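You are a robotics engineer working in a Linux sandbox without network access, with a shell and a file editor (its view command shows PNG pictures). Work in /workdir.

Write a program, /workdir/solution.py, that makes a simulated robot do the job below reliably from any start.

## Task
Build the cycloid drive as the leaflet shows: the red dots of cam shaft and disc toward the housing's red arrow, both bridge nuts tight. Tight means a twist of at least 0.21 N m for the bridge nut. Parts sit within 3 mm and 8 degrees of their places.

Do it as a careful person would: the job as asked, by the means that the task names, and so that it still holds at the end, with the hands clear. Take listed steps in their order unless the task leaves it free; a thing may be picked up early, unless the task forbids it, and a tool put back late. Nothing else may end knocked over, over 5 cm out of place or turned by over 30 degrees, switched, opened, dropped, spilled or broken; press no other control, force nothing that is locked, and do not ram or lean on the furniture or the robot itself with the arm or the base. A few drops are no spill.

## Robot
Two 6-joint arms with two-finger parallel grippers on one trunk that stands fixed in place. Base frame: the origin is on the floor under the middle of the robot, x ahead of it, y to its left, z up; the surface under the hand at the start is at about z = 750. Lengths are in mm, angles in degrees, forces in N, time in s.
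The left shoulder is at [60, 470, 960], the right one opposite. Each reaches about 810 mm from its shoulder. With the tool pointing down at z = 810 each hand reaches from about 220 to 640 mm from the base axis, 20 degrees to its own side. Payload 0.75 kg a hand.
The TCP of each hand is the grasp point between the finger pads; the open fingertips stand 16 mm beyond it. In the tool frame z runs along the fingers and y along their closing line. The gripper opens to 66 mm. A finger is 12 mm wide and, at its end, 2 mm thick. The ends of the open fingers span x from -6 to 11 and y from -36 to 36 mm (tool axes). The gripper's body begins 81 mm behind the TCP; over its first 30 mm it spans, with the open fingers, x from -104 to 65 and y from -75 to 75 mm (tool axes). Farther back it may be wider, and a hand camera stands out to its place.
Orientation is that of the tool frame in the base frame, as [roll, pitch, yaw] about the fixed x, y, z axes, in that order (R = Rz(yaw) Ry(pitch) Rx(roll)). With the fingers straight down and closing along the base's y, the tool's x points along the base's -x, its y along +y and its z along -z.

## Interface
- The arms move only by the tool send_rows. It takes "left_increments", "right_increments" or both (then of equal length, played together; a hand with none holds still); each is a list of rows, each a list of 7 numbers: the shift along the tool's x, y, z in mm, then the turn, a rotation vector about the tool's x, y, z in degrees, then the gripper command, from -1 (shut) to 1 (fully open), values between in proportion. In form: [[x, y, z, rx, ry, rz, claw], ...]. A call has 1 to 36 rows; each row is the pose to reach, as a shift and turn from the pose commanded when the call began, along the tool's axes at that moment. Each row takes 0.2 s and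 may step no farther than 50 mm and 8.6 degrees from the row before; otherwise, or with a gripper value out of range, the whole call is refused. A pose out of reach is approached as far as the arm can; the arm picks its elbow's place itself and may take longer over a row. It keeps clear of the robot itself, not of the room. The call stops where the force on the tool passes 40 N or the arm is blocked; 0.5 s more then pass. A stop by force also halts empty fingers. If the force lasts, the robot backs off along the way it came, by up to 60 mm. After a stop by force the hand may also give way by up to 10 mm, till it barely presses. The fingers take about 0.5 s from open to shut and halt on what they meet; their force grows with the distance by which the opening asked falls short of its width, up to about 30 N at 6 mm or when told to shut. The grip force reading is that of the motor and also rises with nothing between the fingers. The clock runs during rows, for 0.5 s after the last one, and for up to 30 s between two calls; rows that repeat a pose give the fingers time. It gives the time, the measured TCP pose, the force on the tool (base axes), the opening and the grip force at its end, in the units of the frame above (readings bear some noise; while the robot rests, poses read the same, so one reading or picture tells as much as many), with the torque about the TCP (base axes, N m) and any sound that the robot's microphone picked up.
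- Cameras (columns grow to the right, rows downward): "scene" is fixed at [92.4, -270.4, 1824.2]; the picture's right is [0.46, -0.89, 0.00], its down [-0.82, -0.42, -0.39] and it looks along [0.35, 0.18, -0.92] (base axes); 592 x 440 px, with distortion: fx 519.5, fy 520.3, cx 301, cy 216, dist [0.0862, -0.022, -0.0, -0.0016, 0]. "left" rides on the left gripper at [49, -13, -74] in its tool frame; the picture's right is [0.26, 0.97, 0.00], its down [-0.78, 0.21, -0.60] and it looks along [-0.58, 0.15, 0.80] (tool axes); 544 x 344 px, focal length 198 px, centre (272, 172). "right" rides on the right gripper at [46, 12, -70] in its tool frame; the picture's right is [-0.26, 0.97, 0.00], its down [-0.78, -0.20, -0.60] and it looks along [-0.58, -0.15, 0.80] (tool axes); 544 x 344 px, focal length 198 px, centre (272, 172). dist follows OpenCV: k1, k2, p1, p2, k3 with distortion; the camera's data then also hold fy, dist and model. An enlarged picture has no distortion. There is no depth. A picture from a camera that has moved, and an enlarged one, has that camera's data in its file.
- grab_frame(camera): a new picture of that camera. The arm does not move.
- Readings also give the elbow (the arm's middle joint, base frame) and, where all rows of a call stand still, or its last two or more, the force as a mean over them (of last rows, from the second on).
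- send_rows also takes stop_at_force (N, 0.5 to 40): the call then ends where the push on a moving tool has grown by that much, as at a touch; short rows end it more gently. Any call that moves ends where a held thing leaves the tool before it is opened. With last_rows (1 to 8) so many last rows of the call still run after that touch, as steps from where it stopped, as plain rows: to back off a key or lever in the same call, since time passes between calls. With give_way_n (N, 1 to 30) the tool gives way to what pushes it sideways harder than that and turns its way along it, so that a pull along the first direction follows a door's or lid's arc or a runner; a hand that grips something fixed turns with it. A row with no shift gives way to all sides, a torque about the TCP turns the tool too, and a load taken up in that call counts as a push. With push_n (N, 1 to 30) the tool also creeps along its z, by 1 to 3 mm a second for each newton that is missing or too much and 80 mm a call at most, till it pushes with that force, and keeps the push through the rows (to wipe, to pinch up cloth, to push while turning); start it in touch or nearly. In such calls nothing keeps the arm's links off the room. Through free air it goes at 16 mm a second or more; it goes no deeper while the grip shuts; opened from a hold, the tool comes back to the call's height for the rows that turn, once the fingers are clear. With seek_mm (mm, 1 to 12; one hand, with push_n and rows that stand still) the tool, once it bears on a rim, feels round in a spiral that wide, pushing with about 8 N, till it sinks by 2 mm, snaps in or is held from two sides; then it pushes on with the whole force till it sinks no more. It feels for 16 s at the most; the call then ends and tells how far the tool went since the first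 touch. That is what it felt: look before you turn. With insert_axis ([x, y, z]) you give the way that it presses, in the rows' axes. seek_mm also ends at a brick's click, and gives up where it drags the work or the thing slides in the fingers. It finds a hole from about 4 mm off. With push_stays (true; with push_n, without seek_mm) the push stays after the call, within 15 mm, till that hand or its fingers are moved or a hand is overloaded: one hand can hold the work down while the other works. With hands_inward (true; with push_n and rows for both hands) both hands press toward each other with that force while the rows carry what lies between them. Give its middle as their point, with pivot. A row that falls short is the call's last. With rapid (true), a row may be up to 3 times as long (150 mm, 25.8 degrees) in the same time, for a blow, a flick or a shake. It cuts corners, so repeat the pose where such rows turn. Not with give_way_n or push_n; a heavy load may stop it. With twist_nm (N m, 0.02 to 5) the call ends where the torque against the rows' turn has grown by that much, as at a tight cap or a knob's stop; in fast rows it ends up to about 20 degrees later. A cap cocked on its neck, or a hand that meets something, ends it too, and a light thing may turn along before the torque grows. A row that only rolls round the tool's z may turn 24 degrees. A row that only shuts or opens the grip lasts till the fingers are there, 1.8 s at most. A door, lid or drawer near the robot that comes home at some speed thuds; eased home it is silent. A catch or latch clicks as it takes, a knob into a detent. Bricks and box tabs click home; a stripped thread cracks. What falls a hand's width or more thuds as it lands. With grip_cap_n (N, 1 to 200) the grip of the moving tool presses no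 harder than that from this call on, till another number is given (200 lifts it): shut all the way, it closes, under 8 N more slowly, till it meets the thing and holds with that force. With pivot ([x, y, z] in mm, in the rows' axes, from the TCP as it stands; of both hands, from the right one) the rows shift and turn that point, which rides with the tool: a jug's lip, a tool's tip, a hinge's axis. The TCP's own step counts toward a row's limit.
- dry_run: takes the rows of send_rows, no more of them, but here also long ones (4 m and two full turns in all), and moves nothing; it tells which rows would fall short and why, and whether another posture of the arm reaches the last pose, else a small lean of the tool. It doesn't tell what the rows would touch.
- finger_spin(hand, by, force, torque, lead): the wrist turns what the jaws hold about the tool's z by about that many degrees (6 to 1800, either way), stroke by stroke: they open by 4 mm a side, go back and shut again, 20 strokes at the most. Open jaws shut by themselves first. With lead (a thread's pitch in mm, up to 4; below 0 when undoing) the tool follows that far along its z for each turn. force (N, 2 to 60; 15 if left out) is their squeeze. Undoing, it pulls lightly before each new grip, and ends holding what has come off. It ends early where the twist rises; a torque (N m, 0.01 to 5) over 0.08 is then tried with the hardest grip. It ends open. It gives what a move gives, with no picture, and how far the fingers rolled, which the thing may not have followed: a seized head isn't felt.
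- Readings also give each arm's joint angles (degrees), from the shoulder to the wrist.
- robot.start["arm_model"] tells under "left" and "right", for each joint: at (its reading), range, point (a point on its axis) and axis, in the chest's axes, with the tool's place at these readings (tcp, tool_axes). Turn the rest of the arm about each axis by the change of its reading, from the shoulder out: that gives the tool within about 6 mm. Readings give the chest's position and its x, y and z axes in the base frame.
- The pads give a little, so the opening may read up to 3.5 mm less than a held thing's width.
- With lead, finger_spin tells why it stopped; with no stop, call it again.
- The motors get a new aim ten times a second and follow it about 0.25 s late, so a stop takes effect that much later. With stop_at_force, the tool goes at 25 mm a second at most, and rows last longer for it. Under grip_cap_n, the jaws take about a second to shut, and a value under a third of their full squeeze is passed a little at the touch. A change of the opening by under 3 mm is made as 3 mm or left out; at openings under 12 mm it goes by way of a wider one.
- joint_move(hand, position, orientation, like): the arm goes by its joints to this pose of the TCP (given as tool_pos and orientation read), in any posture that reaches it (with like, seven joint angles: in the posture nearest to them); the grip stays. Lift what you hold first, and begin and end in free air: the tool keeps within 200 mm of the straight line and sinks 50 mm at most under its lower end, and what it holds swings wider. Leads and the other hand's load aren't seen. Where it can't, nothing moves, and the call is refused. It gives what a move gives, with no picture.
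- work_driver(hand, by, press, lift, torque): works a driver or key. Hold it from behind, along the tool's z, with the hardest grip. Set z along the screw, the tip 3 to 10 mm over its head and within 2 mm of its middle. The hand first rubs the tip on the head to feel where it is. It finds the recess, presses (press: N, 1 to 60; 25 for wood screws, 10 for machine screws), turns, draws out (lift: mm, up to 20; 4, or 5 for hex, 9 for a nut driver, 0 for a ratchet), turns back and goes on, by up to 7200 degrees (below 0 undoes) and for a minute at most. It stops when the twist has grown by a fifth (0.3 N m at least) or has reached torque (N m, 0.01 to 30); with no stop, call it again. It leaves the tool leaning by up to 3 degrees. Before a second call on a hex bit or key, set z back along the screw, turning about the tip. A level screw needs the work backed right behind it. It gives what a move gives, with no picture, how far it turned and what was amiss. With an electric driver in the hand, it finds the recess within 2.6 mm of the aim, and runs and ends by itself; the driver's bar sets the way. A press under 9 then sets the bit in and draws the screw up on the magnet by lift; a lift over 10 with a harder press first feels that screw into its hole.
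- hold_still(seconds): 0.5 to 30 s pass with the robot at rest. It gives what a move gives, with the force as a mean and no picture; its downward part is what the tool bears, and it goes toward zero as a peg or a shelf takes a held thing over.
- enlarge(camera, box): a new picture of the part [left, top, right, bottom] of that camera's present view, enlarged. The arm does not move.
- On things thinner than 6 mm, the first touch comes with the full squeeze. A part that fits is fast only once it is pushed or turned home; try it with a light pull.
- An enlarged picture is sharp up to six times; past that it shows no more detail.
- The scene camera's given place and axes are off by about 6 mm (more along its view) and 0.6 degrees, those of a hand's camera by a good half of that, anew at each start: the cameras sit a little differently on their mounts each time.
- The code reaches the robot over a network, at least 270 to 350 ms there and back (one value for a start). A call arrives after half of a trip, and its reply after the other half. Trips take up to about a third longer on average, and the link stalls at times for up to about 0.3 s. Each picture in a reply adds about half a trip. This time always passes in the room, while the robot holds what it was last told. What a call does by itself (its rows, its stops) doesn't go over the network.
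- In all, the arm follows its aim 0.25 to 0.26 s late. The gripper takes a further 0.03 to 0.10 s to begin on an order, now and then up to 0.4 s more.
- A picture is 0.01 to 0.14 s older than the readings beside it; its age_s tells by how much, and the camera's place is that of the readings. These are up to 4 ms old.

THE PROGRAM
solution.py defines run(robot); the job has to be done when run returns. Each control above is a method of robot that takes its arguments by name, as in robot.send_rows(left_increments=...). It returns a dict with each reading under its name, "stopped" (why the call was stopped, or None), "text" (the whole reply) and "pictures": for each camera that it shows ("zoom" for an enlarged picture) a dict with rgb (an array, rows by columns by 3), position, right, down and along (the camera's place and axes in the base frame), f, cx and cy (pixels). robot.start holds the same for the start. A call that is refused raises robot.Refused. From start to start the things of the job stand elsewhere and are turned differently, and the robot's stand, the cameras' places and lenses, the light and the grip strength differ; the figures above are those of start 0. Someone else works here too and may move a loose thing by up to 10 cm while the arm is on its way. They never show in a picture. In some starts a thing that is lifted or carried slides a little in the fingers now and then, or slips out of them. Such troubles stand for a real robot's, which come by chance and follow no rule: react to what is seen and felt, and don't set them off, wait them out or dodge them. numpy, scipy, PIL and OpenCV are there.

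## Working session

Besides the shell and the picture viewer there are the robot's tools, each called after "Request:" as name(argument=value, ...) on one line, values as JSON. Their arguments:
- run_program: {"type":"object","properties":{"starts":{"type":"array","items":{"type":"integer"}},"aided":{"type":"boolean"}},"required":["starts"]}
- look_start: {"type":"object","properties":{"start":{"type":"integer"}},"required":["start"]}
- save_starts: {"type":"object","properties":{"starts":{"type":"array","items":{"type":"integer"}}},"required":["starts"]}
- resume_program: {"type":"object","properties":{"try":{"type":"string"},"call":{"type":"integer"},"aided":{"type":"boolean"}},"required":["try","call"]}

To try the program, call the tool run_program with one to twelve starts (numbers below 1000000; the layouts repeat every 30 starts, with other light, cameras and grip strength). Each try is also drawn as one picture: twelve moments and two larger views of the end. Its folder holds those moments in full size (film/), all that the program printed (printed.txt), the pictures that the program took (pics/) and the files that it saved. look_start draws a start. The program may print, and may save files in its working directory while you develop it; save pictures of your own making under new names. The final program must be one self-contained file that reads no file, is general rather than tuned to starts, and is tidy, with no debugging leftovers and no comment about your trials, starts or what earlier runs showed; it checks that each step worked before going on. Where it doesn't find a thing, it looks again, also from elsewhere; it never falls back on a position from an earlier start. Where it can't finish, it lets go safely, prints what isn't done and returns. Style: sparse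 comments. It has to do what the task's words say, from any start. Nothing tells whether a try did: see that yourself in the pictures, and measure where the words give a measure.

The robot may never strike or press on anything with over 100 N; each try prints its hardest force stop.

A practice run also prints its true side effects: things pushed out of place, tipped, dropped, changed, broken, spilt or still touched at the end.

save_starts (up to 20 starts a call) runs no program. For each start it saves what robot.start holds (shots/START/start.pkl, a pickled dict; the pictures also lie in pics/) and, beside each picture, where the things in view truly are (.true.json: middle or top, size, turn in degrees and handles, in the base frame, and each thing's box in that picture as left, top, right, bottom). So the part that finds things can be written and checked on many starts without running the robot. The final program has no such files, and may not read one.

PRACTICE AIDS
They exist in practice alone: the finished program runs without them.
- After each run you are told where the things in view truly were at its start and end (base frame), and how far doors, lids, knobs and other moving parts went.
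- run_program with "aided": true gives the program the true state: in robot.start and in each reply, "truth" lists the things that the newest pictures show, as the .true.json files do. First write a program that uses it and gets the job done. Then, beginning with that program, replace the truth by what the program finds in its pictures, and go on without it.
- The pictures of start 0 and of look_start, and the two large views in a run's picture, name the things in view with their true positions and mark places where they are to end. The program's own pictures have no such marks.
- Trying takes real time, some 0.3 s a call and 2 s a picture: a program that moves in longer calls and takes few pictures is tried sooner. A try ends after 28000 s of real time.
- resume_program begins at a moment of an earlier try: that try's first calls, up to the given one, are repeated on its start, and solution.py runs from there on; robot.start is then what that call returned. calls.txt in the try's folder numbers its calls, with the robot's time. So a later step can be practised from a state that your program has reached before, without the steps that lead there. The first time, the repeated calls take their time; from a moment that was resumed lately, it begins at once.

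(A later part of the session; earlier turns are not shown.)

Request:
run_program(starts=[152,153,154,155,156,157,158,159,160,161,162,163])

```text
start 152: the program ran to its end; ended at 2955 s after 1378 calls; force stops 0; side effects: none; picture: runs/054_start152/film.png
truly, at the start (base frame, mm): drive housing middle [388.0, -171.0, 786.0], turned 52.0 degrees; ring pin middle [339.0, 229.0, 771.0], turned -16.0 degrees; ring pin middle [269.0, 173.0, 756.0], turned -151.0 degrees; ring pin middle [323.0, 127.0, 771.0], turned -90.0 degrees; ring pin middle [390.0, 274.0, 763.0], turned 89.0 degrees; ring pin middle [452.0, 183.0, 771.0], turned -122.0 degrees; ring pin middle [402.0, 174.0, 771.0], turned 102.0 degrees; ring pin middle [283.0, 232.0, 771.0], turned -135.0 degrees; ring pin middle [488.0, 191.0, 771.0], turned -1.0 degrees; ring pin middle [386.0, 132.0, 771.0], turned 70.0 degrees; cam shaft middle [502.0, 301.0, 759.0], turned -3.0 degrees; bronze bush middle [526.0, 14.0, 764.0], turned -154.0 degrees; lobed disc middle [312.0, -361.0, 768.0], turned 60.0 degrees; output flange middle [362.0, -512.0, 779.0], turned 28.0 degrees; bridge plate middle [472.0, -423.0, 770.0], turned -89.0 degrees; bridge nut middle [459.0, 241.0, 765.0], turned 82.0 degrees
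truly, at the end (base frame, mm): drive housing middle [388.0, -171.0, 786.0], turned 52.0 degrees; ring pin middle [423.0, -199.0, 781.0], turned -68.0 degrees; ring pin middle [422.0, -141.0, 781.0], turned -60.0 degrees; ring pin middle [398.0, -215.0, 781.0], turned -114.0 degrees; ring pin middle [367.0, -211.0, 781.0], turned 23.0 degrees; ring pin middle [395.0, -127.0, 781.0], turned -172.0 degrees; ring pin middle [433.0, -169.0, 781.0], turned 49.0 degrees; ring pin middle [346.0, -157.0, 781.0], turned -172.0 degrees; ring pin middle [364.0, -133.0, 781.0], turned -53.0 degrees; ring pin middle [347.0, -188.0, 781.0], turned -132.0 degrees; cam shaft middle [391.0, -173.0, 796.0], turned 52.0 degrees; lobed disc middle [390.0, -173.0, 786.0], turned 52.0 degrees; output flange middle [388.0, -171.0, 799.0], turned 52.0 degrees; bridge plate middle [389.0, -171.0, 807.0], turned -128.0 degrees; bridge nut middle [301.0, -361.0, 765.0], turned 15.0 degrees; bridge nut middle [476.0, 104.0, 765.0], turned 135.0 degrees
Not done: the nuts; the bridge nut could not be fitted.

start 153: the program ran to its end; ended at 2131 s after 1061 calls; force stops 0; side effects: none; picture: runs/054_start153/film.png
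truly, at the start (base frame, mm): drive housing middle [467.0, -8.0, 786.0], turned -79.0 degrees; ring pin middle [485.0, 230.0, 771.0], turned -41.0 degrees; ring pin middle [315.0, 337.0, 756.0], turned -97.0 degrees; ring pin middle [373.0, 378.0, 756.0], turned -3.0 degrees; ring pin middle [383.0, 221.0, 771.0], turned 119.0 degrees; ring pin middle [404.0, 352.0, 771.0], turned 176.0 degrees; ring pin middle [466.0, 316.0, 771.0], turned -7.0 degrees; ring pin middle [486.0, 347.0, 771.0], turned 169.0 degrees; ring pin middle [340.0, 204.0, 771.0], turned -98.0 degrees; ring pin middle [530.0, 202.0, 771.0], turned 63.0 degrees; cam shaft middle [335.0, 125.0, 786.0], turned -153.0 degrees; bronze bush middle [576.0, 366.0, 764.0], turned -94.0 degrees; lobed disc middle [402.0, -207.0, 766.0], turned 160.0 degrees; output flange middle [421.0, -442.0, 779.0], turned -59.0 degrees; bridge plate middle [536.0, -341.0, 770.0], turned -90.0 degrees; bridge nut middle [542.0, 277.0, 765.0], turned 83.0 degrees
truly, at the end (base frame, mm): drive housing middle [467.0, -8.0, 786.0], turned -79.0 degrees; ring pin middle [438.0, -43.0, 781.0], turned -60.0 degrees; ring pin middle [468.0, -53.0, 781.0], turned -161.0 degrees; ring pin middle [512.0, -15.0, 781.0], turned 52.0 degrees; ring pin middle [497.0, -42.0, 781.0], turned -19.0 degrees; ring pin middle [428.0, 14.0, 781.0], turned 141.0 degrees; ring pin middle [423.0, -17.0, 781.0], turned -69.0 degrees; ring pin middle [482.0, 34.0, 781.0], turned 141.0 degrees; ring pin middle [452.0, 34.0, 781.0], turned -133.0 degrees; ring pin middle [506.0, 15.0, 781.0], turned 47.0 degrees; cam shaft middle [464.0, -9.0, 796.0], turned -79.0 degrees; bronze bush middle [464.0, -9.0, 786.0], turned -143.0 degrees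; lobed disc middle [464.0, -10.0, 786.0], turned -79.0 degrees; output flange middle [467.0, -8.0, 799.0], turned 11.0 degrees; bridge plate middle [328.0, -115.0, 755.0], turned -91.0 degrees; bridge nut middle [542.0, 277.0, 765.0], turned 83.0 degrees
Not done: the bridge, the nuts; the bridge plate could not be fitted.

start 154: the program ran to its end; ended at 1763 s after 950 calls; force stops 0; side effects: none; picture: runs/054_start154/film.png
truly, at the start (base frame, mm): drive housing middle [380.0, -1.0, 786.0], turned -7.0 degrees; ring pin middle [462.0, 283.0, 771.0], turned -141.0 degrees; ring pin middle [425.0, 185.0, 771.0], turned -103.0 degrees; ring pin middle [494.0, 251.0, 771.0], turned 171.0 degrees; ring pin middle [335.0, 212.0, 771.0], turned 171.0 degrees; ring pin middle [425.0, 239.0, 771.0], turned -81.0 degrees; ring pin middle [423.0, 368.0, 763.0], turned 114.0 degrees; ring pin middle [342.0, 304.0, 771.0], turned -105.0 degrees; ring pin middle [551.0, 354.0, 771.0], turned -37.0 degrees; ring pin middle [501.0, 219.0, 771.0], turned -144.0 degrees; cam shaft middle [426.0, 124.0, 786.0], turned 25.0 degrees; bronze bush middle [571.0, 108.0, 764.0], turned -8.0 degrees; lobed disc middle [319.0, -276.0, 766.0], turned -178.0 degrees; output flange middle [406.0, -425.0, 779.0], turned -136.0 degrees; bridge plate middle [517.0, -351.0, 770.0], turned -94.0 degrees; bridge nut middle [394.0, 293.0, 765.0], turned -167.0 degrees
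truly, at the end (base frame, mm): drive housing middle [380.0, 0.0, 786.0], turned -8.0 degrees; ring pin middle [421.0, 17.0, 781.0], turned -165.0 degrees; ring pin middle [422.0, -14.0, 781.0], turned -51.0 degrees; ring pin middle [346.0, -30.0, 781.0], turned 150.0 degrees; ring pin middle [401.0, 39.0, 781.0], turned 162.0 degrees; ring pin middle [335.0, -2.0, 781.0], turned -104.0 degrees; ring pin middle [344.0, 27.0, 781.0], turned 78.0 degrees; ring pin middle [370.0, 44.0, 781.0], turned -131.0 degrees; ring pin middle [404.0, -38.0, 781.0], turned -61.0 degrees; ring pin middle [373.0, -45.0, 781.0], turned -166.0 degrees; cam shaft middle [379.0, -3.0, 796.0], turned -9.0 degrees; lobed disc middle [378.0, -3.0, 786.0], turned -8.0 degrees; output flange middle [379.0, 0.0, 799.0], turned -98.0 degrees; bridge plate middle [379.0, -1.0, 807.0], turned 172.0 degrees; bridge nut middle [312.0, 9.0, 820.0], turned -82.0 degrees; bridge nut middle [447.0, -9.0, 820.0], turned 137.0 degrees
The drive is built and both nuts are tight.

start 155: the program ran to its end; ended at 1867 s after 958 calls; force stops 0; side effects: none; picture: runs/054_start155/film.png
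truly, at the start (base frame, mm): drive housing middle [384.0, 6.0, 786.0], turned -153.0 degrees; ring pin middle [536.0, 424.0, 763.0], turned 162.0 degrees; ring pin middle [499.0, 350.0, 771.0], turned -174.0 degrees; ring pin middle [545.0, 311.0, 771.0], turned 127.0 degrees; ring pin middle [332.0, 327.0, 771.0], turned -140.0 degrees; ring pin middle [372.0, 379.0, 771.0], turned -43.0 degrees; ring pin middle [343.0, 382.0, 771.0], turned 3.0 degrees; ring pin middle [462.0, 424.0, 763.0], turned 101.0 degrees; ring pin middle [310.0, 263.0, 756.0], turned -93.0 degrees; ring pin middle [552.0, 351.0, 771.0], turned -76.0 degrees; cam shaft middle [513.0, 181.0, 786.0], turned -165.0 degrees; bronze bush middle [439.0, 219.0, 768.0], turned -90.0 degrees; lobed disc middle [331.0, -206.0, 768.0], turned 106.0 degrees; output flange middle [392.0, -329.0, 779.0], turned 2.0 degrees; bridge plate middle [522.0, -255.0, 770.0], turned -84.0 degrees; bridge nut middle [417.0, 419.0, 759.0], turned -65.0 degrees
truly, at the end (base frame, mm): drive housing middle [383.0, 8.0, 786.0], turned -153.0 degrees; ring pin middle [358.0, -30.0, 781.0], turned 115.0 degrees; ring pin middle [419.0, 34.0, 781.0], turned -179.0 degrees; ring pin middle [428.0, 5.0, 781.0], turned 124.0 degrees; ring pin middle [362.0, 47.0, 781.0], turned -174.0 degrees; ring pin middle [341.0, 25.0, 781.0], turned -76.0 degrees; ring pin middle [393.0, 51.0, 781.0], turned -32.0 degrees; ring pin middle [340.0, -6.0, 781.0], turned 9.0 degrees; ring pin middle [416.0, -23.0, 781.0], turned -40.0 degrees; ring pin middle [388.0, -37.0, 781.0], turned -123.0 degrees; cam shaft middle [381.0, 10.0, 796.0], turned -152.0 degrees; lobed disc middle [381.0, 10.0, 786.0], turned -153.0 degrees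; output flange middle [382.0, 8.0, 799.0], turned 27.0 degrees; bridge plate middle [383.0, 8.0, 807.0], turned 27.0 degrees; bridge nut middle [443.0, 38.0, 820.0], turned -2.0 degrees; bridge nut middle [322.0, -23.0, 820.0], turned -163.0 degrees
The drive is built and both nuts are tight.

start 156: the program ran to its end; ended at 2270 s after 1178 calls; force stops 0; side effects: none; picture: runs/054_start156/film.png
truly, at the start (base frame, mm): drive housing middle [476.0, -89.0, 786.0], turned -101.0 degrees; ring pin middle [601.0, 300.0, 771.0], turned -31.0 degrees; ring pin middle [506.0, 320.0, 763.0], turned -14.0 degrees; ring pin middle [414.0, 151.0, 771.0], turned -132.0 degrees; ring pin middle [478.0, 139.0, 771.0], turned -21.0 degrees; ring pin middle [386.0, 177.0, 771.0], turned -99.0 degrees; ring pin middle [407.0, 209.0, 771.0], turned 176.0 degrees; ring pin middle [602.0, 237.0, 771.0], turned 102.0 degrees; ring pin middle [376.0, 323.0, 763.0], turned -173.0 degrees; ring pin middle [566.0, 290.0, 771.0], turned -128.0 degrees; cam shaft middle [606.0, 111.0, 786.0], turned -171.0 degrees; bronze bush middle [421.0, 58.0, 764.0], turned 117.0 degrees; lobed disc middle [385.0, -296.0, 767.0], turned -177.0 degrees; output flange middle [439.0, -404.0, 779.0], turned 157.0 degrees; bridge plate middle [580.0, -403.0, 770.0], turned -89.0 degrees; bridge nut middle [386.0, 277.0, 765.0], turned 153.0 degrees
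truly, at the end (base frame, mm): drive housing middle [475.0, -90.0, 786.0], turned -101.0 degrees; ring pin middle [430.0, -81.0, 781.0], turned -42.0 degrees; ring pin middle [447.0, -55.0, 781.0], turned -56.0 degrees; ring pin middle [476.0, -45.0, 781.0], turned -160.0 degrees; ring pin middle [519.0, -83.0, 781.0], turned -73.0 degrees; ring pin middle [458.0, -132.0, 781.0], turned -95.0 degrees; ring pin middle [513.0, -113.0, 781.0], turned 120.0 degrees; ring pin middle [435.0, -112.0, 781.0], turned 70.0 degrees; ring pin middle [490.0, -132.0, 781.0], turned 114.0 degrees; ring pin middle [504.0, -56.0, 781.0], turned -168.0 degrees; cam shaft middle [472.0, -90.0, 796.0], turned -97.0 degrees; bronze bush middle [471.0, -90.0, 786.0], turned 119.0 degrees; lobed disc middle [472.0, -90.0, 786.0], turned -101.0 degrees; output flange middle [475.0, -91.0, 799.0], turned 79.0 degrees; bridge plate middle [475.0, -91.0, 807.0], turned 80.0 degrees; bridge nut middle [462.0, -157.0, 820.0], turned -137.0 degrees
The drive is built and both nuts are tight.

start 157: the program ran to its end; ended at 2133 s after 1115 calls; force stops 0; side effects: none; picture: runs/054_start157/film.png
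truly, at the start (base frame, mm): drive housing middle [355.0, -151.0, 786.0], turned 173.0 degrees; ring pin middle [394.0, 274.0, 763.0], turned -124.0 degrees; ring pin middle [407.0, 169.0, 771.0], turned -31.0 degrees; ring pin middle [287.0, 156.0, 771.0], turned 126.0 degrees; ring pin middle [360.0, 136.0, 771.0], turned -159.0 degrees; ring pin middle [301.0, 194.0, 771.0], turned 25.0 degrees; ring pin middle [374.0, 103.0, 771.0], turned 17.0 degrees; ring pin middle [337.0, 254.0, 763.0], turned -36.0 degrees; ring pin middle [473.0, 209.0, 771.0], turned 28.0 degrees; ring pin middle [301.0, 229.0, 771.0], turned 145.0 degrees; cam shaft middle [389.0, 31.0, 786.0], turned -26.0 degrees; bronze bush middle [460.0, 14.0, 768.0], turned 81.0 degrees; lobed disc middle [275.0, -383.0, 768.0], turned 94.0 degrees; output flange middle [331.0, -495.0, 779.0], turned 48.0 degrees; bridge plate middle [463.0, -448.0, 770.0], turned -83.0 degrees; bridge nut middle [448.0, 153.0, 765.0], turned 19.0 degrees
truly, at the end (base frame, mm): drive housing middle [355.0, -154.0, 786.0], turned 174.0 degrees; ring pin middle [311.0, -141.0, 781.0], turned -177.0 degrees; ring pin middle [399.0, -150.0, 781.0], turned -128.0 degrees; ring pin middle [387.0, -122.0, 781.0], turned 120.0 degrees; ring pin middle [330.0, -116.0, 781.0], turned 179.0 degrees; ring pin middle [366.0, -197.0, 781.0], turned -13.0 degrees; ring pin middle [391.0, -180.0, 781.0], turned -6.0 degrees; ring pin middle [335.0, -194.0, 781.0], turned -84.0 degrees; ring pin middle [360.0, -109.0, 781.0], turned -8.0 degrees; ring pin middle [313.0, -172.0, 781.0], turned -14.0 degrees; cam shaft middle [355.0, -151.0, 796.0], turned 174.0 degrees; bronze bush middle [355.0, -151.0, 786.0], turned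 76.0 degrees; lobed disc middle [354.0, -151.0, 786.0], turned 174.0 degrees; output flange middle [355.0, -154.0, 799.0], turned 84.0 degrees; bridge plate middle [355.0, -154.0, 807.0], turned -6.0 degrees; bridge nut middle [287.0, -146.0, 820.0], turned 102.0 degrees
The drive is built and both nuts are tight.

start 158: the program ran to its end; ended at 2288 s after 1169 calls; force stops 0; side effects: none; picture: runs/054_start158/film.png
truly, at the start (base frame, mm): drive housing middle [462.0, -126.0, 786.0], turned 28.0 degrees; ring pin middle [386.0, 90.0, 771.0], turned -135.0 degrees; ring pin middle [585.0, 191.0, 771.0], turned 119.0 degrees; ring pin middle [421.0, 103.0, 771.0], turned -86.0 degrees; ring pin middle [387.0, 146.0, 771.0], turned 177.0 degrees; ring pin middle [459.0, 271.0, 763.0], turned -57.0 degrees; ring pin middle [515.0, 111.0, 771.0], turned 83.0 degrees; ring pin middle [438.0, 189.0, 771.0], turned 129.0 degrees; ring pin middle [535.0, 190.0, 771.0], turned -44.0 degrees; ring pin middle [494.0, 150.0, 771.0], turned 16.0 degrees; cam shaft middle [601.0, 60.0, 786.0], turned 93.0 degrees; bronze bush middle [493.0, 13.0, 765.0], turned 143.0 degrees; lobed disc middle [468.0, -363.0, 768.0], turned 100.0 degrees; output flange middle [488.0, -507.0, 779.0], turned -6.0 degrees; bridge plate middle [559.0, -415.0, 770.0], turned -84.0 degrees; bridge nut middle [562.0, 241.0, 765.0], turned -146.0 degrees
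truly, at the end (base frame, mm): drive housing middle [462.0, -129.0, 786.0], turned 30.0 degrees; ring pin middle [454.0, -173.0, 781.0], turned -150.0 degrees; ring pin middle [454.0, -84.0, 781.0], turned 89.0 degrees; ring pin middle [503.0, -145.0, 781.0], turned -100.0 degrees; ring pin middle [484.0, -90.0, 781.0], turned -166.0 degrees; ring pin middle [417.0, -128.0, 781.0], turned -101.0 degrees; ring pin middle [504.0, -114.0, 781.0], turned 41.0 degrees; ring pin middle [484.0, -168.0, 781.0], turned 83.0 degrees; ring pin middle [427.0, -99.0, 781.0], turned -74.0 degrees; ring pin middle [427.0, -157.0, 781.0], turned -45.0 degrees; bronze bush middle [463.0, -132.0, 786.0], turned 30.0 degrees; lobed disc middle [463.0, -131.0, 786.0], turned 29.0 degrees; output flange middle [461.0, -129.0, 799.0], turned 29.0 degrees; bridge plate middle [461.0, -129.0, 807.0], turned -150.0 degrees; bridge nut middle [402.0, -162.0, 820.0], turned -116.0 degrees; bridge nut middle [521.0, -95.0, 820.0], turned -115.0 degrees
The drive is built and both nuts are tight.

start 159: the program ran to its end; ended at 2270 s after 1176 calls; force stops 0; side effects: none; picture: runs/054_start159/film.png
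truly, at the start (base frame, mm): drive housing middle [479.0, -132.0, 786.0], turned 87.0 degrees; ring pin middle [446.0, 148.0, 771.0], turned 155.0 degrees; ring pin middle [407.0, 264.0, 771.0], turned 31.0 degrees; ring pin middle [497.0, 186.0, 771.0], turned -21.0 degrees; ring pin middle [534.0, 173.0, 771.0], turned 9.0 degrees; ring pin middle [525.0, 144.0, 771.0], turned -127.0 degrees; ring pin middle [566.0, 216.0, 771.0], turned 110.0 degrees; ring pin middle [478.0, 142.0, 771.0], turned 82.0 degrees; ring pin middle [601.0, 262.0, 771.0], turned 150.0 degrees; ring pin middle [389.0, 217.0, 771.0], turned 89.0 degrees; cam shaft middle [488.0, 81.0, 786.0], turned -158.0 degrees; bronze bush middle [608.0, 58.0, 764.0], turned -9.0 degrees; lobed disc middle [386.0, -322.0, 768.0], turned -160.0 degrees; output flange middle [442.0, -468.0, 779.0], turned -82.0 degrees; bridge plate middle [563.0, -435.0, 770.0], turned -97.0 degrees; bridge nut middle [591.0, 306.0, 765.0], turned 59.0 degrees
truly, at the end (base frame, mm): drive housing middle [476.0, -134.0, 786.0], turned 87.0 degrees; ring pin middle [509.0, -165.0, 781.0], turned 122.0 degrees; ring pin middle [433.0, -147.0, 781.0], turned -1.0 degrees; ring pin middle [481.0, -179.0, 781.0], turned -57.0 degrees; ring pin middle [456.0, -94.0, 781.0], turned -10.0 degrees; ring pin middle [486.0, -90.0, 781.0], turned -116.0 degrees; ring pin middle [512.0, -107.0, 781.0], turned 64.0 degrees; ring pin middle [521.0, -136.0, 781.0], turned 33.0 degrees; ring pin middle [435.0, -117.0, 781.0], turned 100.0 degrees; ring pin middle [451.0, -172.0, 781.0], turned 40.0 degrees; lobed disc middle [479.0, -135.0, 786.0], turned 87.0 degrees; bridge plate middle [475.0, -135.0, 807.0], turned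 -93.0 degrees; bridge nut middle [480.0, -66.0, 820.0], turned 130.0 degrees; bridge nut middle [472.0, -202.0, 820.0], turned 165.0 degrees; kitting board middle [493.0, -427.0, 757.0], turned -97.0 degrees; grey plug middle [378.0, -720.0, 765.0], turned -90.0 degrees
The drive is built and both nuts are tight.

start 160: the program ran to its end; ended at 2312 s after 1187 calls; force stops 0; side effects: none; picture: runs/054_start160/film.png
truly, at the start (base frame, mm): drive housing middle [345.0, -104.0, 786.0], turned -154.0 degrees; ring pin middle [259.0, 135.0, 771.0], turned 177.0 degrees; ring pin middle [374.0, 188.0, 771.0], turned -154.0 degrees; ring pin middle [212.0, 257.0, 756.0], turned -87.0 degrees; ring pin middle [243.0, 174.0, 771.0], turned -5.0 degrees; ring pin middle [295.0, 249.0, 771.0], turned 89.0 degrees; ring pin middle [419.0, 309.0, 771.0], turned -11.0 degrees; ring pin middle [290.0, 306.0, 771.0], turned -61.0 degrees; ring pin middle [214.0, 135.0, 756.0], turned -87.0 degrees; ring pin middle [429.0, 265.0, 771.0], turned 18.0 degrees; cam shaft middle [323.0, 123.0, 786.0], turned -51.0 degrees; bronze bush middle [447.0, 114.0, 768.0], turned -125.0 degrees; lobed disc middle [251.0, -278.0, 768.0], turned 169.0 degrees; output flange middle [289.0, -431.0, 779.0], turned -165.0 degrees; bridge plate middle [431.0, -355.0, 770.0], turned -91.0 degrees; bridge nut middle [373.0, 294.0, 765.0], turned -19.0 degrees
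truly, at the end (base frame, mm): drive housing middle [345.0, -104.0, 786.0], turned -154.0 degrees; ring pin middle [302.0, -117.0, 781.0], turned 143.0 degrees; ring pin middle [356.0, -61.0, 781.0], turned 174.0 degrees; ring pin middle [390.0, -108.0, 781.0], turned 86.0 degrees; ring pin middle [325.0, -64.0, 781.0], turned 71.0 degrees; ring pin middle [350.0, -150.0, 781.0], turned 177.0 degrees; ring pin middle [381.0, -78.0, 781.0], turned 129.0 degrees; ring pin middle [304.0, -87.0, 781.0], turned -26.0 degrees; cam shaft middle [344.0, -102.0, 796.0], turned -154.0 degrees; bronze bush middle [344.0, -103.0, 786.0], turned -139.0 degrees; lobed disc middle [343.0, -103.0, 786.0], turned -154.0 degrees; output flange middle [345.0, -105.0, 799.0], turned -154.0 degrees; bridge plate middle [344.0, -105.0, 807.0], turned -154.0 degrees; bridge nut middle [284.0, -134.0, 820.0], turned 49.0 degrees; bridge nut middle [406.0, -75.0, 820.0], turned -29.0 degrees; table scale tare button middle [444.0, 570.0, 769.0], slid to -0.0 (shut 0.0, open 2.0)
truly, parts that move: table scale tare button slides from 0 (shut) to 2 (open) mm: -0 at the start, -0 to -0 on the way, -0 at the end
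The drive is built and both nuts are tight.

start 161: the program ran to its end; ended at 2199 s after 1101 calls; force stops 0; side effects: none; picture: runs/054_start161/film.png
truly, at the start (base frame, mm): drive housing middle [339.0, -74.0, 786.0], turned -91.0 degrees; ring pin middle [329.0, 185.0, 771.0], turned 107.0 degrees; ring pin middle [367.0, 153.0, 771.0], turned 162.0 degrees; ring pin middle [324.0, 283.0, 771.0], turned -152.0 degrees; ring pin middle [212.0, 236.0, 756.0], turned -91.0 degrees; ring pin middle [320.0, 140.0, 771.0], turned -76.0 degrees; ring pin middle [414.0, 144.0, 771.0], turned 114.0 degrees; ring pin middle [268.0, 221.0, 771.0], turned -147.0 degrees; ring pin middle [319.0, 323.0, 763.0], turned 128.0 degrees; ring pin middle [247.0, 145.0, 771.0], turned -52.0 degrees; cam shaft middle [247.0, 88.0, 786.0], turned 155.0 degrees; bronze bush middle [461.0, 124.0, 768.0], turned -5.0 degrees; lobed disc middle [333.0, -297.0, 768.0], turned 137.0 degrees; output flange middle [314.0, -454.0, 779.0], turned -131.0 degrees; bridge plate middle [431.0, -419.0, 770.0], turned -93.0 degrees; bridge nut middle [428.0, 306.0, 765.0], turned -106.0 degrees
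truly, at the end (base frame, mm): drive housing middle [336.0, -75.0, 786.0], turned -91.0 degrees; ring pin middle [301.0, -103.0, 781.0], turned 79.0 degrees; ring pin middle [327.0, -119.0, 781.0], turned 146.0 degrees; ring pin middle [359.0, -37.0, 781.0], turned -165.0 degrees; ring pin middle [358.0, -114.0, 781.0], turned 62.0 degrees; ring pin middle [379.0, -61.0, 781.0], turned -83.0 degrees; ring pin middle [378.0, -92.0, 781.0], turned 98.0 degrees; ring pin middle [291.0, -74.0, 781.0], turned -147.0 degrees; ring pin middle [302.0, -45.0, 781.0], turned 97.0 degrees; cam shaft middle [333.0, -75.0, 796.0], turned -91.0 degrees; bronze bush middle [333.0, -76.0, 786.0], turned -20.0 degrees; lobed disc middle [333.0, -76.0, 786.0], turned -91.0 degrees; output flange middle [336.0, -76.0, 799.0], turned -92.0 degrees; bridge plate middle [335.0, -76.0, 807.0], turned -91.0 degrees; bridge nut middle [335.0, -143.0, 820.0], turned -60.0 degrees; bridge nut middle [338.0, -7.0, 820.0], turned -101.0 degrees
The drive is built and both nuts are tight.

start 162: the program ran to its end; ended at 1024 s after 511 calls; force stops 0; side effects: none; picture: runs/054_start162/film.png
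truly, at the start (base frame, mm): drive housing middle [366.0, -131.0, 786.0], turned 32.0 degrees; ring pin middle [285.0, 146.0, 771.0], turned 135.0 degrees; ring pin middle [320.0, 151.0, 771.0], turned -123.0 degrees; ring pin middle [287.0, 259.0, 771.0], turned -137.0 degrees; ring pin middle [474.0, 289.0, 771.0], turned -12.0 degrees; ring pin middle [324.0, 323.0, 756.0], turned -180.0 degrees; ring pin middle [378.0, 201.0, 771.0], turned 26.0 degrees; ring pin middle [478.0, 161.0, 771.0], turned 70.0 degrees; ring pin middle [403.0, 232.0, 771.0], turned 100.0 degrees; ring pin middle [307.0, 198.0, 771.0], turned 157.0 degrees; cam shaft middle [291.0, 58.0, 778.0], turned -140.0 degrees; bronze bush middle [474.0, 77.0, 768.0], turned -50.0 degrees; lobed disc middle [343.0, -333.0, 768.0], turned 113.0 degrees; output flange middle [375.0, -497.0, 779.0], turned -44.0 degrees; bridge plate middle [484.0, -408.0, 770.0], turned -89.0 degrees; bridge nut middle [416.0, 319.0, 759.0], turned -91.0 degrees
truly, at the end (base frame, mm): drive housing middle [366.0, -131.0, 786.0], turned 32.0 degrees; ring pin middle [387.0, -91.0, 781.0], turned 106.0 degrees; ring pin middle [360.0, -176.0, 781.0], turned 14.0 degrees; ring pin middle [390.0, -169.0, 781.0], turned 163.0 degrees; ring pin middle [357.0, -87.0, 781.0], turned -45.0 degrees; ring pin middle [373.0, 76.0, 764.0], turned 152.0 degrees; ring pin middle [408.0, -114.0, 781.0], turned -15.0 degrees; ring pin middle [331.0, -104.0, 781.0], turned 42.0 degrees; ring pin middle [321.0, -132.0, 781.0], turned 74.0 degrees; ring pin middle [409.0, -145.0, 781.0], turned 128.0 degrees; cam shaft middle [291.0, 58.0, 778.0], turned -140.0 degrees; bronze bush middle [474.0, 77.0, 768.0], turned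 -50.0 degrees; lobed disc middle [343.0, -333.0, 768.0], turned 113.0 degrees; output flange middle [375.0, -497.0, 779.0], turned -44.0 degrees; bridge plate middle [484.0, -408.0, 770.0], turned -89.0 degrees; bridge nut middle [416.0, 319.0, 759.0], turned -91.0 degrees
Not done: the ring pins, the cam shaft, the bush, the disc, the flange, the bridge, the nuts; no grip suits the ring pin.

start 163: the program ran to its end; ended at 2390 s after 1201 calls; force stops 0; side effects: none; picture: runs/054_start163/film.png
truly, at the start (base frame, mm): drive housing middle [359.0, -134.0, 786.0], turned -72.0 degrees; ring pin middle [294.0, 92.0, 771.0], turned 126.0 degrees; ring pin middle [239.0, 114.0, 771.0], turned -84.0 degrees; ring pin middle [261.0, 274.0, 763.0], turned 142.0 degrees; ring pin middle [360.0, 209.0, 771.0], turned 115.0 degrees; ring pin middle [332.0, 210.0, 771.0], turned -45.0 degrees; ring pin middle [358.0, 250.0, 771.0], turned 141.0 degrees; ring pin middle [428.0, 268.0, 763.0], turned 20.0 degrees; ring pin middle [418.0, 85.0, 771.0], turned -29.0 degrees; ring pin middle [236.0, 239.0, 771.0], turned -58.0 degrees; cam shaft middle [500.0, 132.0, 759.0], turned 130.0 degrees; bronze bush middle [465.0, 208.0, 768.0], turned 145.0 degrees; lobed disc middle [327.0, -307.0, 766.0], turned 166.0 degrees; output flange middle [282.0, -531.0, 779.0], turned -124.0 degrees; bridge plate middle [420.0, -440.0, 770.0], turned -90.0 degrees; bridge nut middle [362.0, 131.0, 765.0], turned -35.0 degrees
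truly, at the end (base frame, mm): drive housing middle [357.0, -136.0, 786.0], turned -73.0 degrees; ring pin middle [333.0, -173.0, 781.0], turned 111.0 degrees; ring pin middle [314.0, -149.0, 781.0], turned -113.0 degrees; ring pin middle [402.0, -138.0, 781.0], turned 57.0 degrees; ring pin middle [362.0, -181.0, 781.0], turned -8.0 degrees; ring pin middle [315.0, -118.0, 781.0], turned -35.0 degrees; ring pin middle [367.0, -92.0, 781.0], turned -13.0 degrees; ring pin middle [393.0, -108.0, 781.0], turned 137.0 degrees; cam shaft middle [354.0, -137.0, 796.0], turned -73.0 degrees; bronze bush middle [354.0, -137.0, 786.0], turned 101.0 degrees; lobed disc middle [354.0, -136.0, 786.0], turned -73.0 degrees; output flange middle [357.0, -137.0, 799.0], turned -73.0 degrees; bridge plate middle [356.0, -137.0, 807.0], turned -73.0 degrees; bridge nut middle [377.0, -201.0, 820.0], turned -63.0 degrees; bridge nut middle [337.0, -71.0, 820.0], turned -120.0 degrees; kitting board middle [350.0, -440.0, 757.0], turned -90.0 degrees
The drive is built and both nuts are tight.
```

```bash
cd /workdir; for s in 152 153 162; do ls runs/054_start$s/pics | grep -c png; done; cat montage.py; ls runs/054_start162/pics | grep png | sort -n | tail -30 | tr '\n' ' '; tail -60 runs/054_start162/calls.txt | awk '{printf "%s:%s:%s ", $1,$2,substr($4,1,4)}'; cat runs/054_start162/pics/$(ls runs/054_start162/pics | grep json | sort -n | tail -1)
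```

```text
381
294
161
import sys, numpy as np
from PIL import Image, ImageDraw
def montage(files, cols, out, scale=1.0, labels=None):
    ims=[Image.open(f).convert('RGB') if isinstance(f,str) else Image.fromarray(f) for f in files]
    ims=[i.resize((int(i.width*scale),int(i.height*scale)),Image.LANCZOS) if scale!=1 else i for i in ims]
    w=max(i.width for i in ims);h=max(i.height for i in ims)
    rows=(len(ims)+cols-1)//cols
    M=Image.new('RGB',(w*cols,h*rows))
    d=ImageDraw.Draw(M)
    for k,i in enumerate(ims):
        M.paste(i,((k%cols)*w,(k//cols)*h))
        d.text(((k%cols)*w+3,(k//cols)*h+3),str(labels[k] if labels else k),fill=(255,255,0))
    M.save(out)
if __name__=='__main__':
    montage(sys.argv[4:],int(sys.argv[2]),sys.argv[1],float(sys.argv[3]),[f.split('/')[-1] for f in sys.argv[4:]])
482_zoom.png 484_zoom.png 487_zoom.png 493_zoom.png 502_zoom.png 504_zoom.png 508_zoom.png 517_zoom.png 520_zoom.png 522_zoom.png 524_zoom.png 526_zoom.png 528_zoom.png 531_zoom.png 533_zoom.png 535_zoom.png 537_zoom.png 539_zoom.png 541_zoom.png 543_zoom.png 545_zoom.png 547_zoom.png 549_zoom.png 552_zoom.png 554_zoom.png 556_zoom.png 558_zoom.png 560_zoom.png 562_zoom.png 564_zoom.png 452:903.9:enla 453:910.6:send 454:911.0:dry_ 455:916.2:send 456:916.5:enla 457:918.4:send 458:920.3:send 459:921.7:send 460:923.4:send 461:926.4:send 462:928.7:send 463:929.8:join 464:932.8:send 465:933.3:enla 466:935.8:send 467:936.2:enla 468:939.5:send 469:939.9:enla 470:942.4:send 471:942.7:enla 472:944.9:send 473:945.2:enla 474:950.3:send 475:950.7:enla 476:954.6:send 477:958.1:send 478:958.4:enla 479:961.1:send 480:961.4:enla 481:963.7:send 482:964.0:enla 483:966.2:send 484:966.5:enla 485:969.0:send 486:969.3:enla 487:971.6:send 488:972.0:enla 489:974.9:send 490:975.3:enla 491:977.8:send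 492:978.2:enla 493:980.7:send 494:981.0:enla 495:984.8:send 496:985.1:enla 497:987.7:send 498:988.0:enla 499:990.5:send 500:990.9:enla 501:994.0:send 502:994.4:enla 503:1002.1:send 504:1002.5:enla 505:1007.6:send 506:1008.0:enla 507:1013.3:send 508:1013.7:enla 509:1016.5:send 510:1016.8:enla 511:1023.5:send {"position": [398.8, 156.4, 944.4], "right": [0.9113, -0.4102, -0.0346], "down": [-0.2635, -0.6458, 0.7167], "along": [-0.3163, -0.6439, -0.6966], "f": 1182.7, "cx": 185.3, "cy": 629.3, "age_s": 0.025}
```

View /workdir/runs/054_start162/film.png

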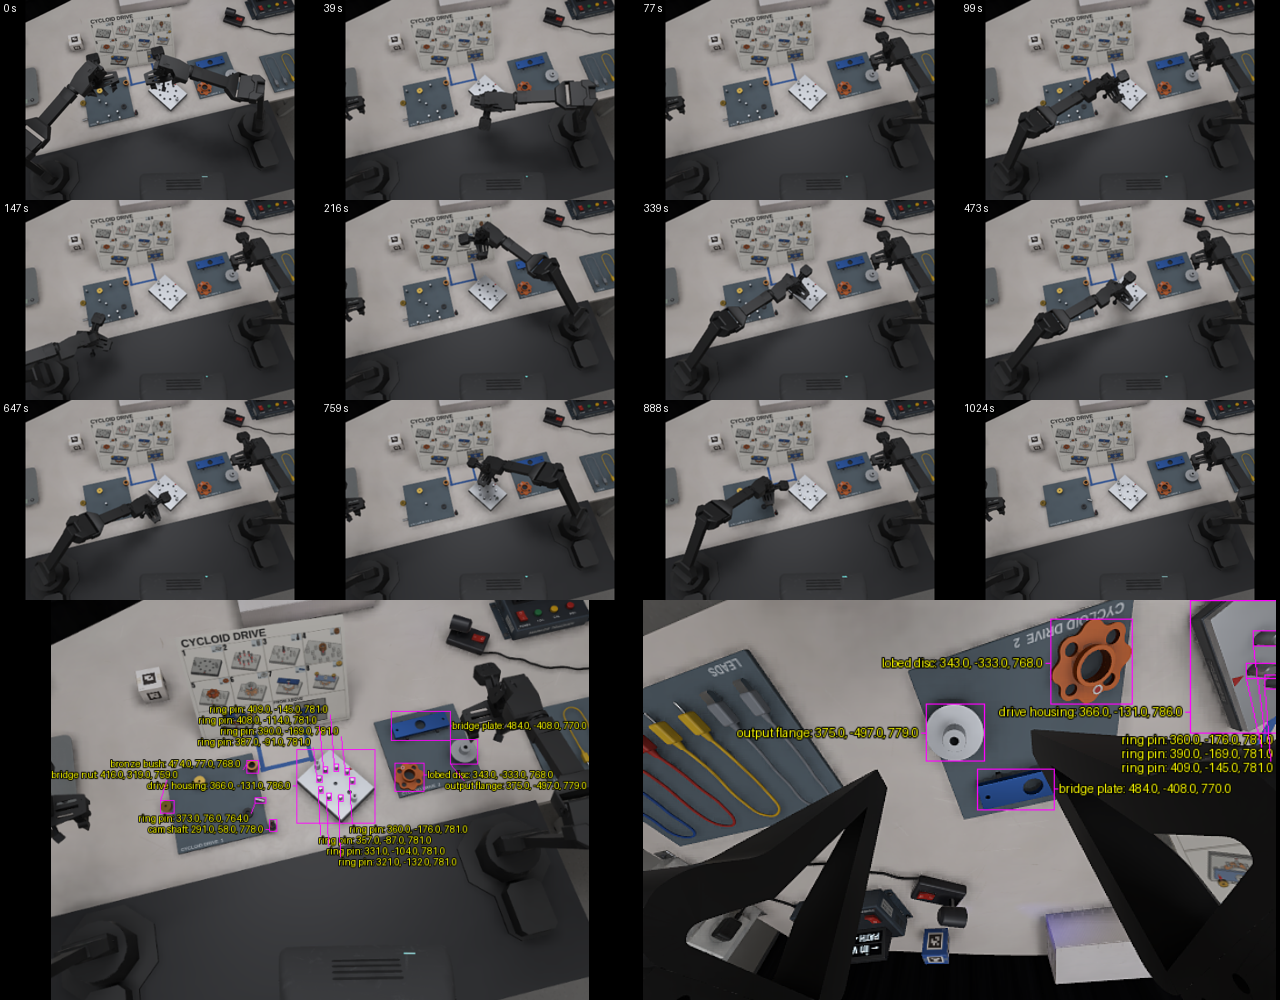

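```bash
cd /workdir; P=runs/054_start162/pics; python3 montage.py v/m.png 4 0.65 $(ls $P | grep png | sort -n | tail -24 | sed "s#^#$P/#")
```

```text
(no output)
```

View /workdir/v/m.png

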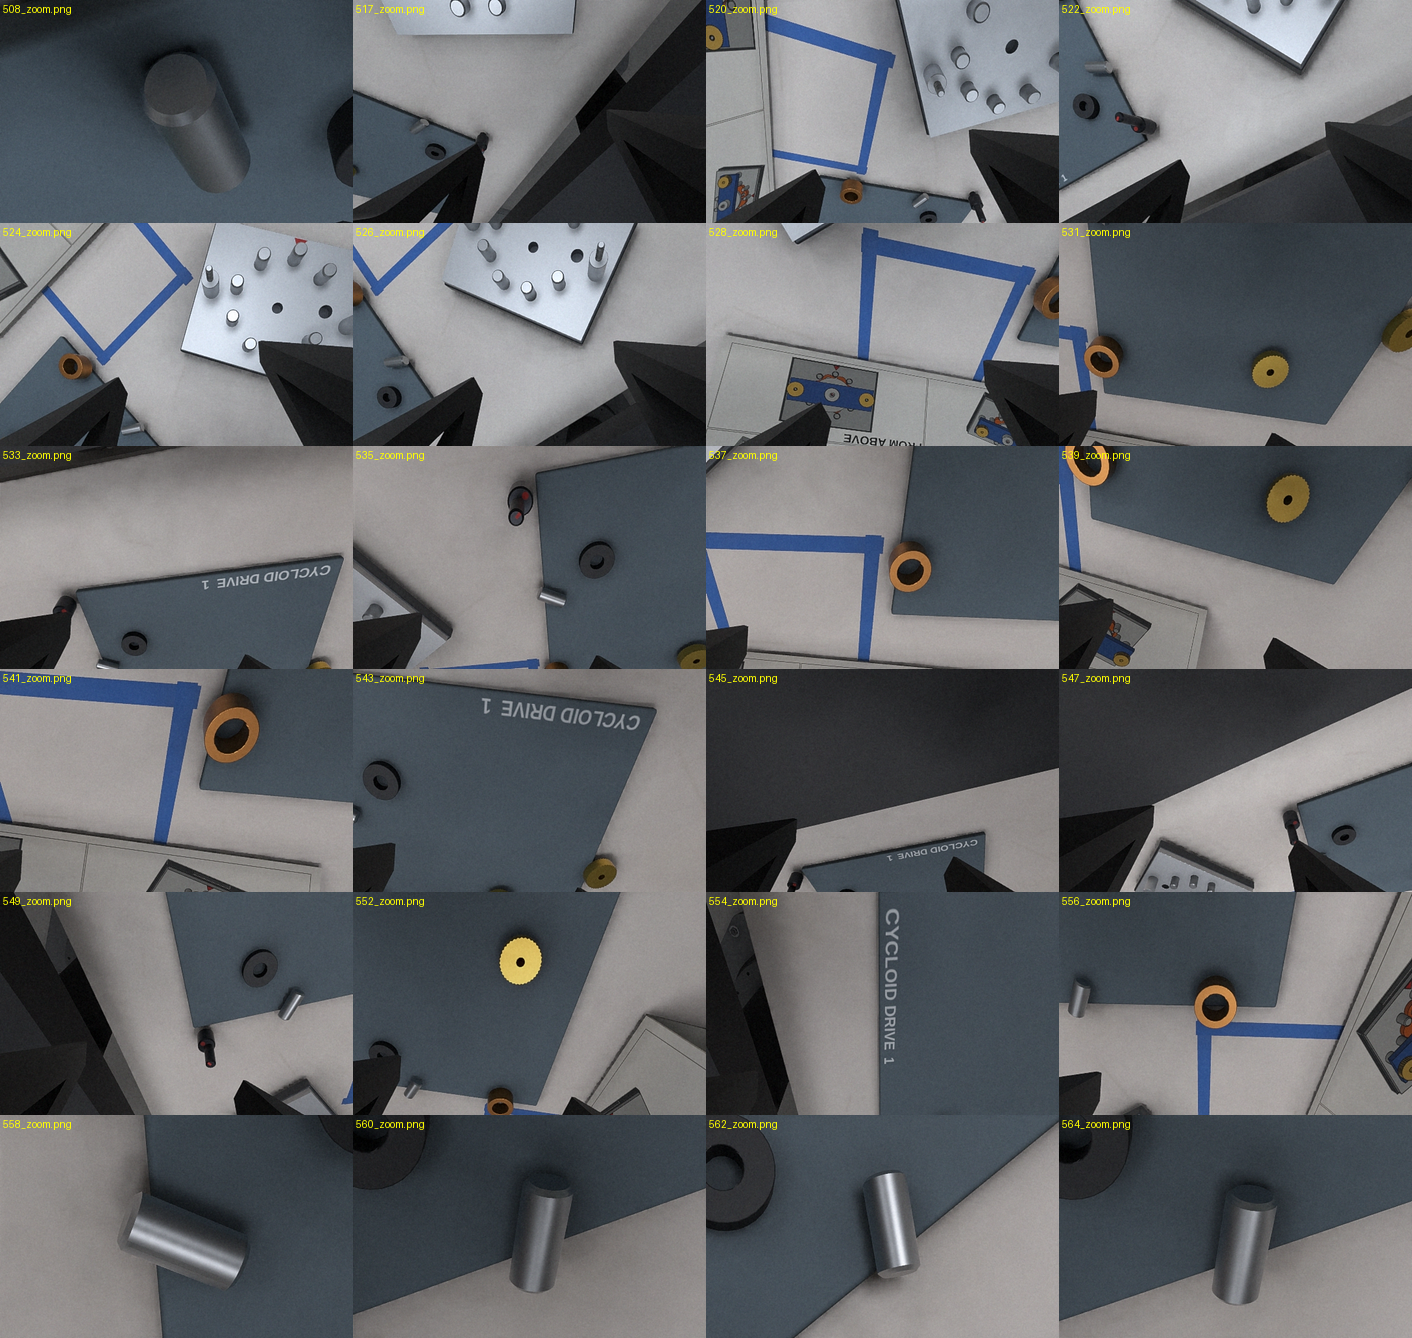

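```bash
cd /workdir; P=runs/054_start153/pics; python3 montage.py v/m.png 7 0.4 $(ls $P | grep png | sort -n | tail -77 | sed "s#^#$P/#"); P=runs/054_start152/pics; python3 montage.py v/m2.png 7 0.4 $(ls $P | grep png | sort -n | tail -160 | head -70 | sed "s#^#$P/#")
```

```text
(no output)
```

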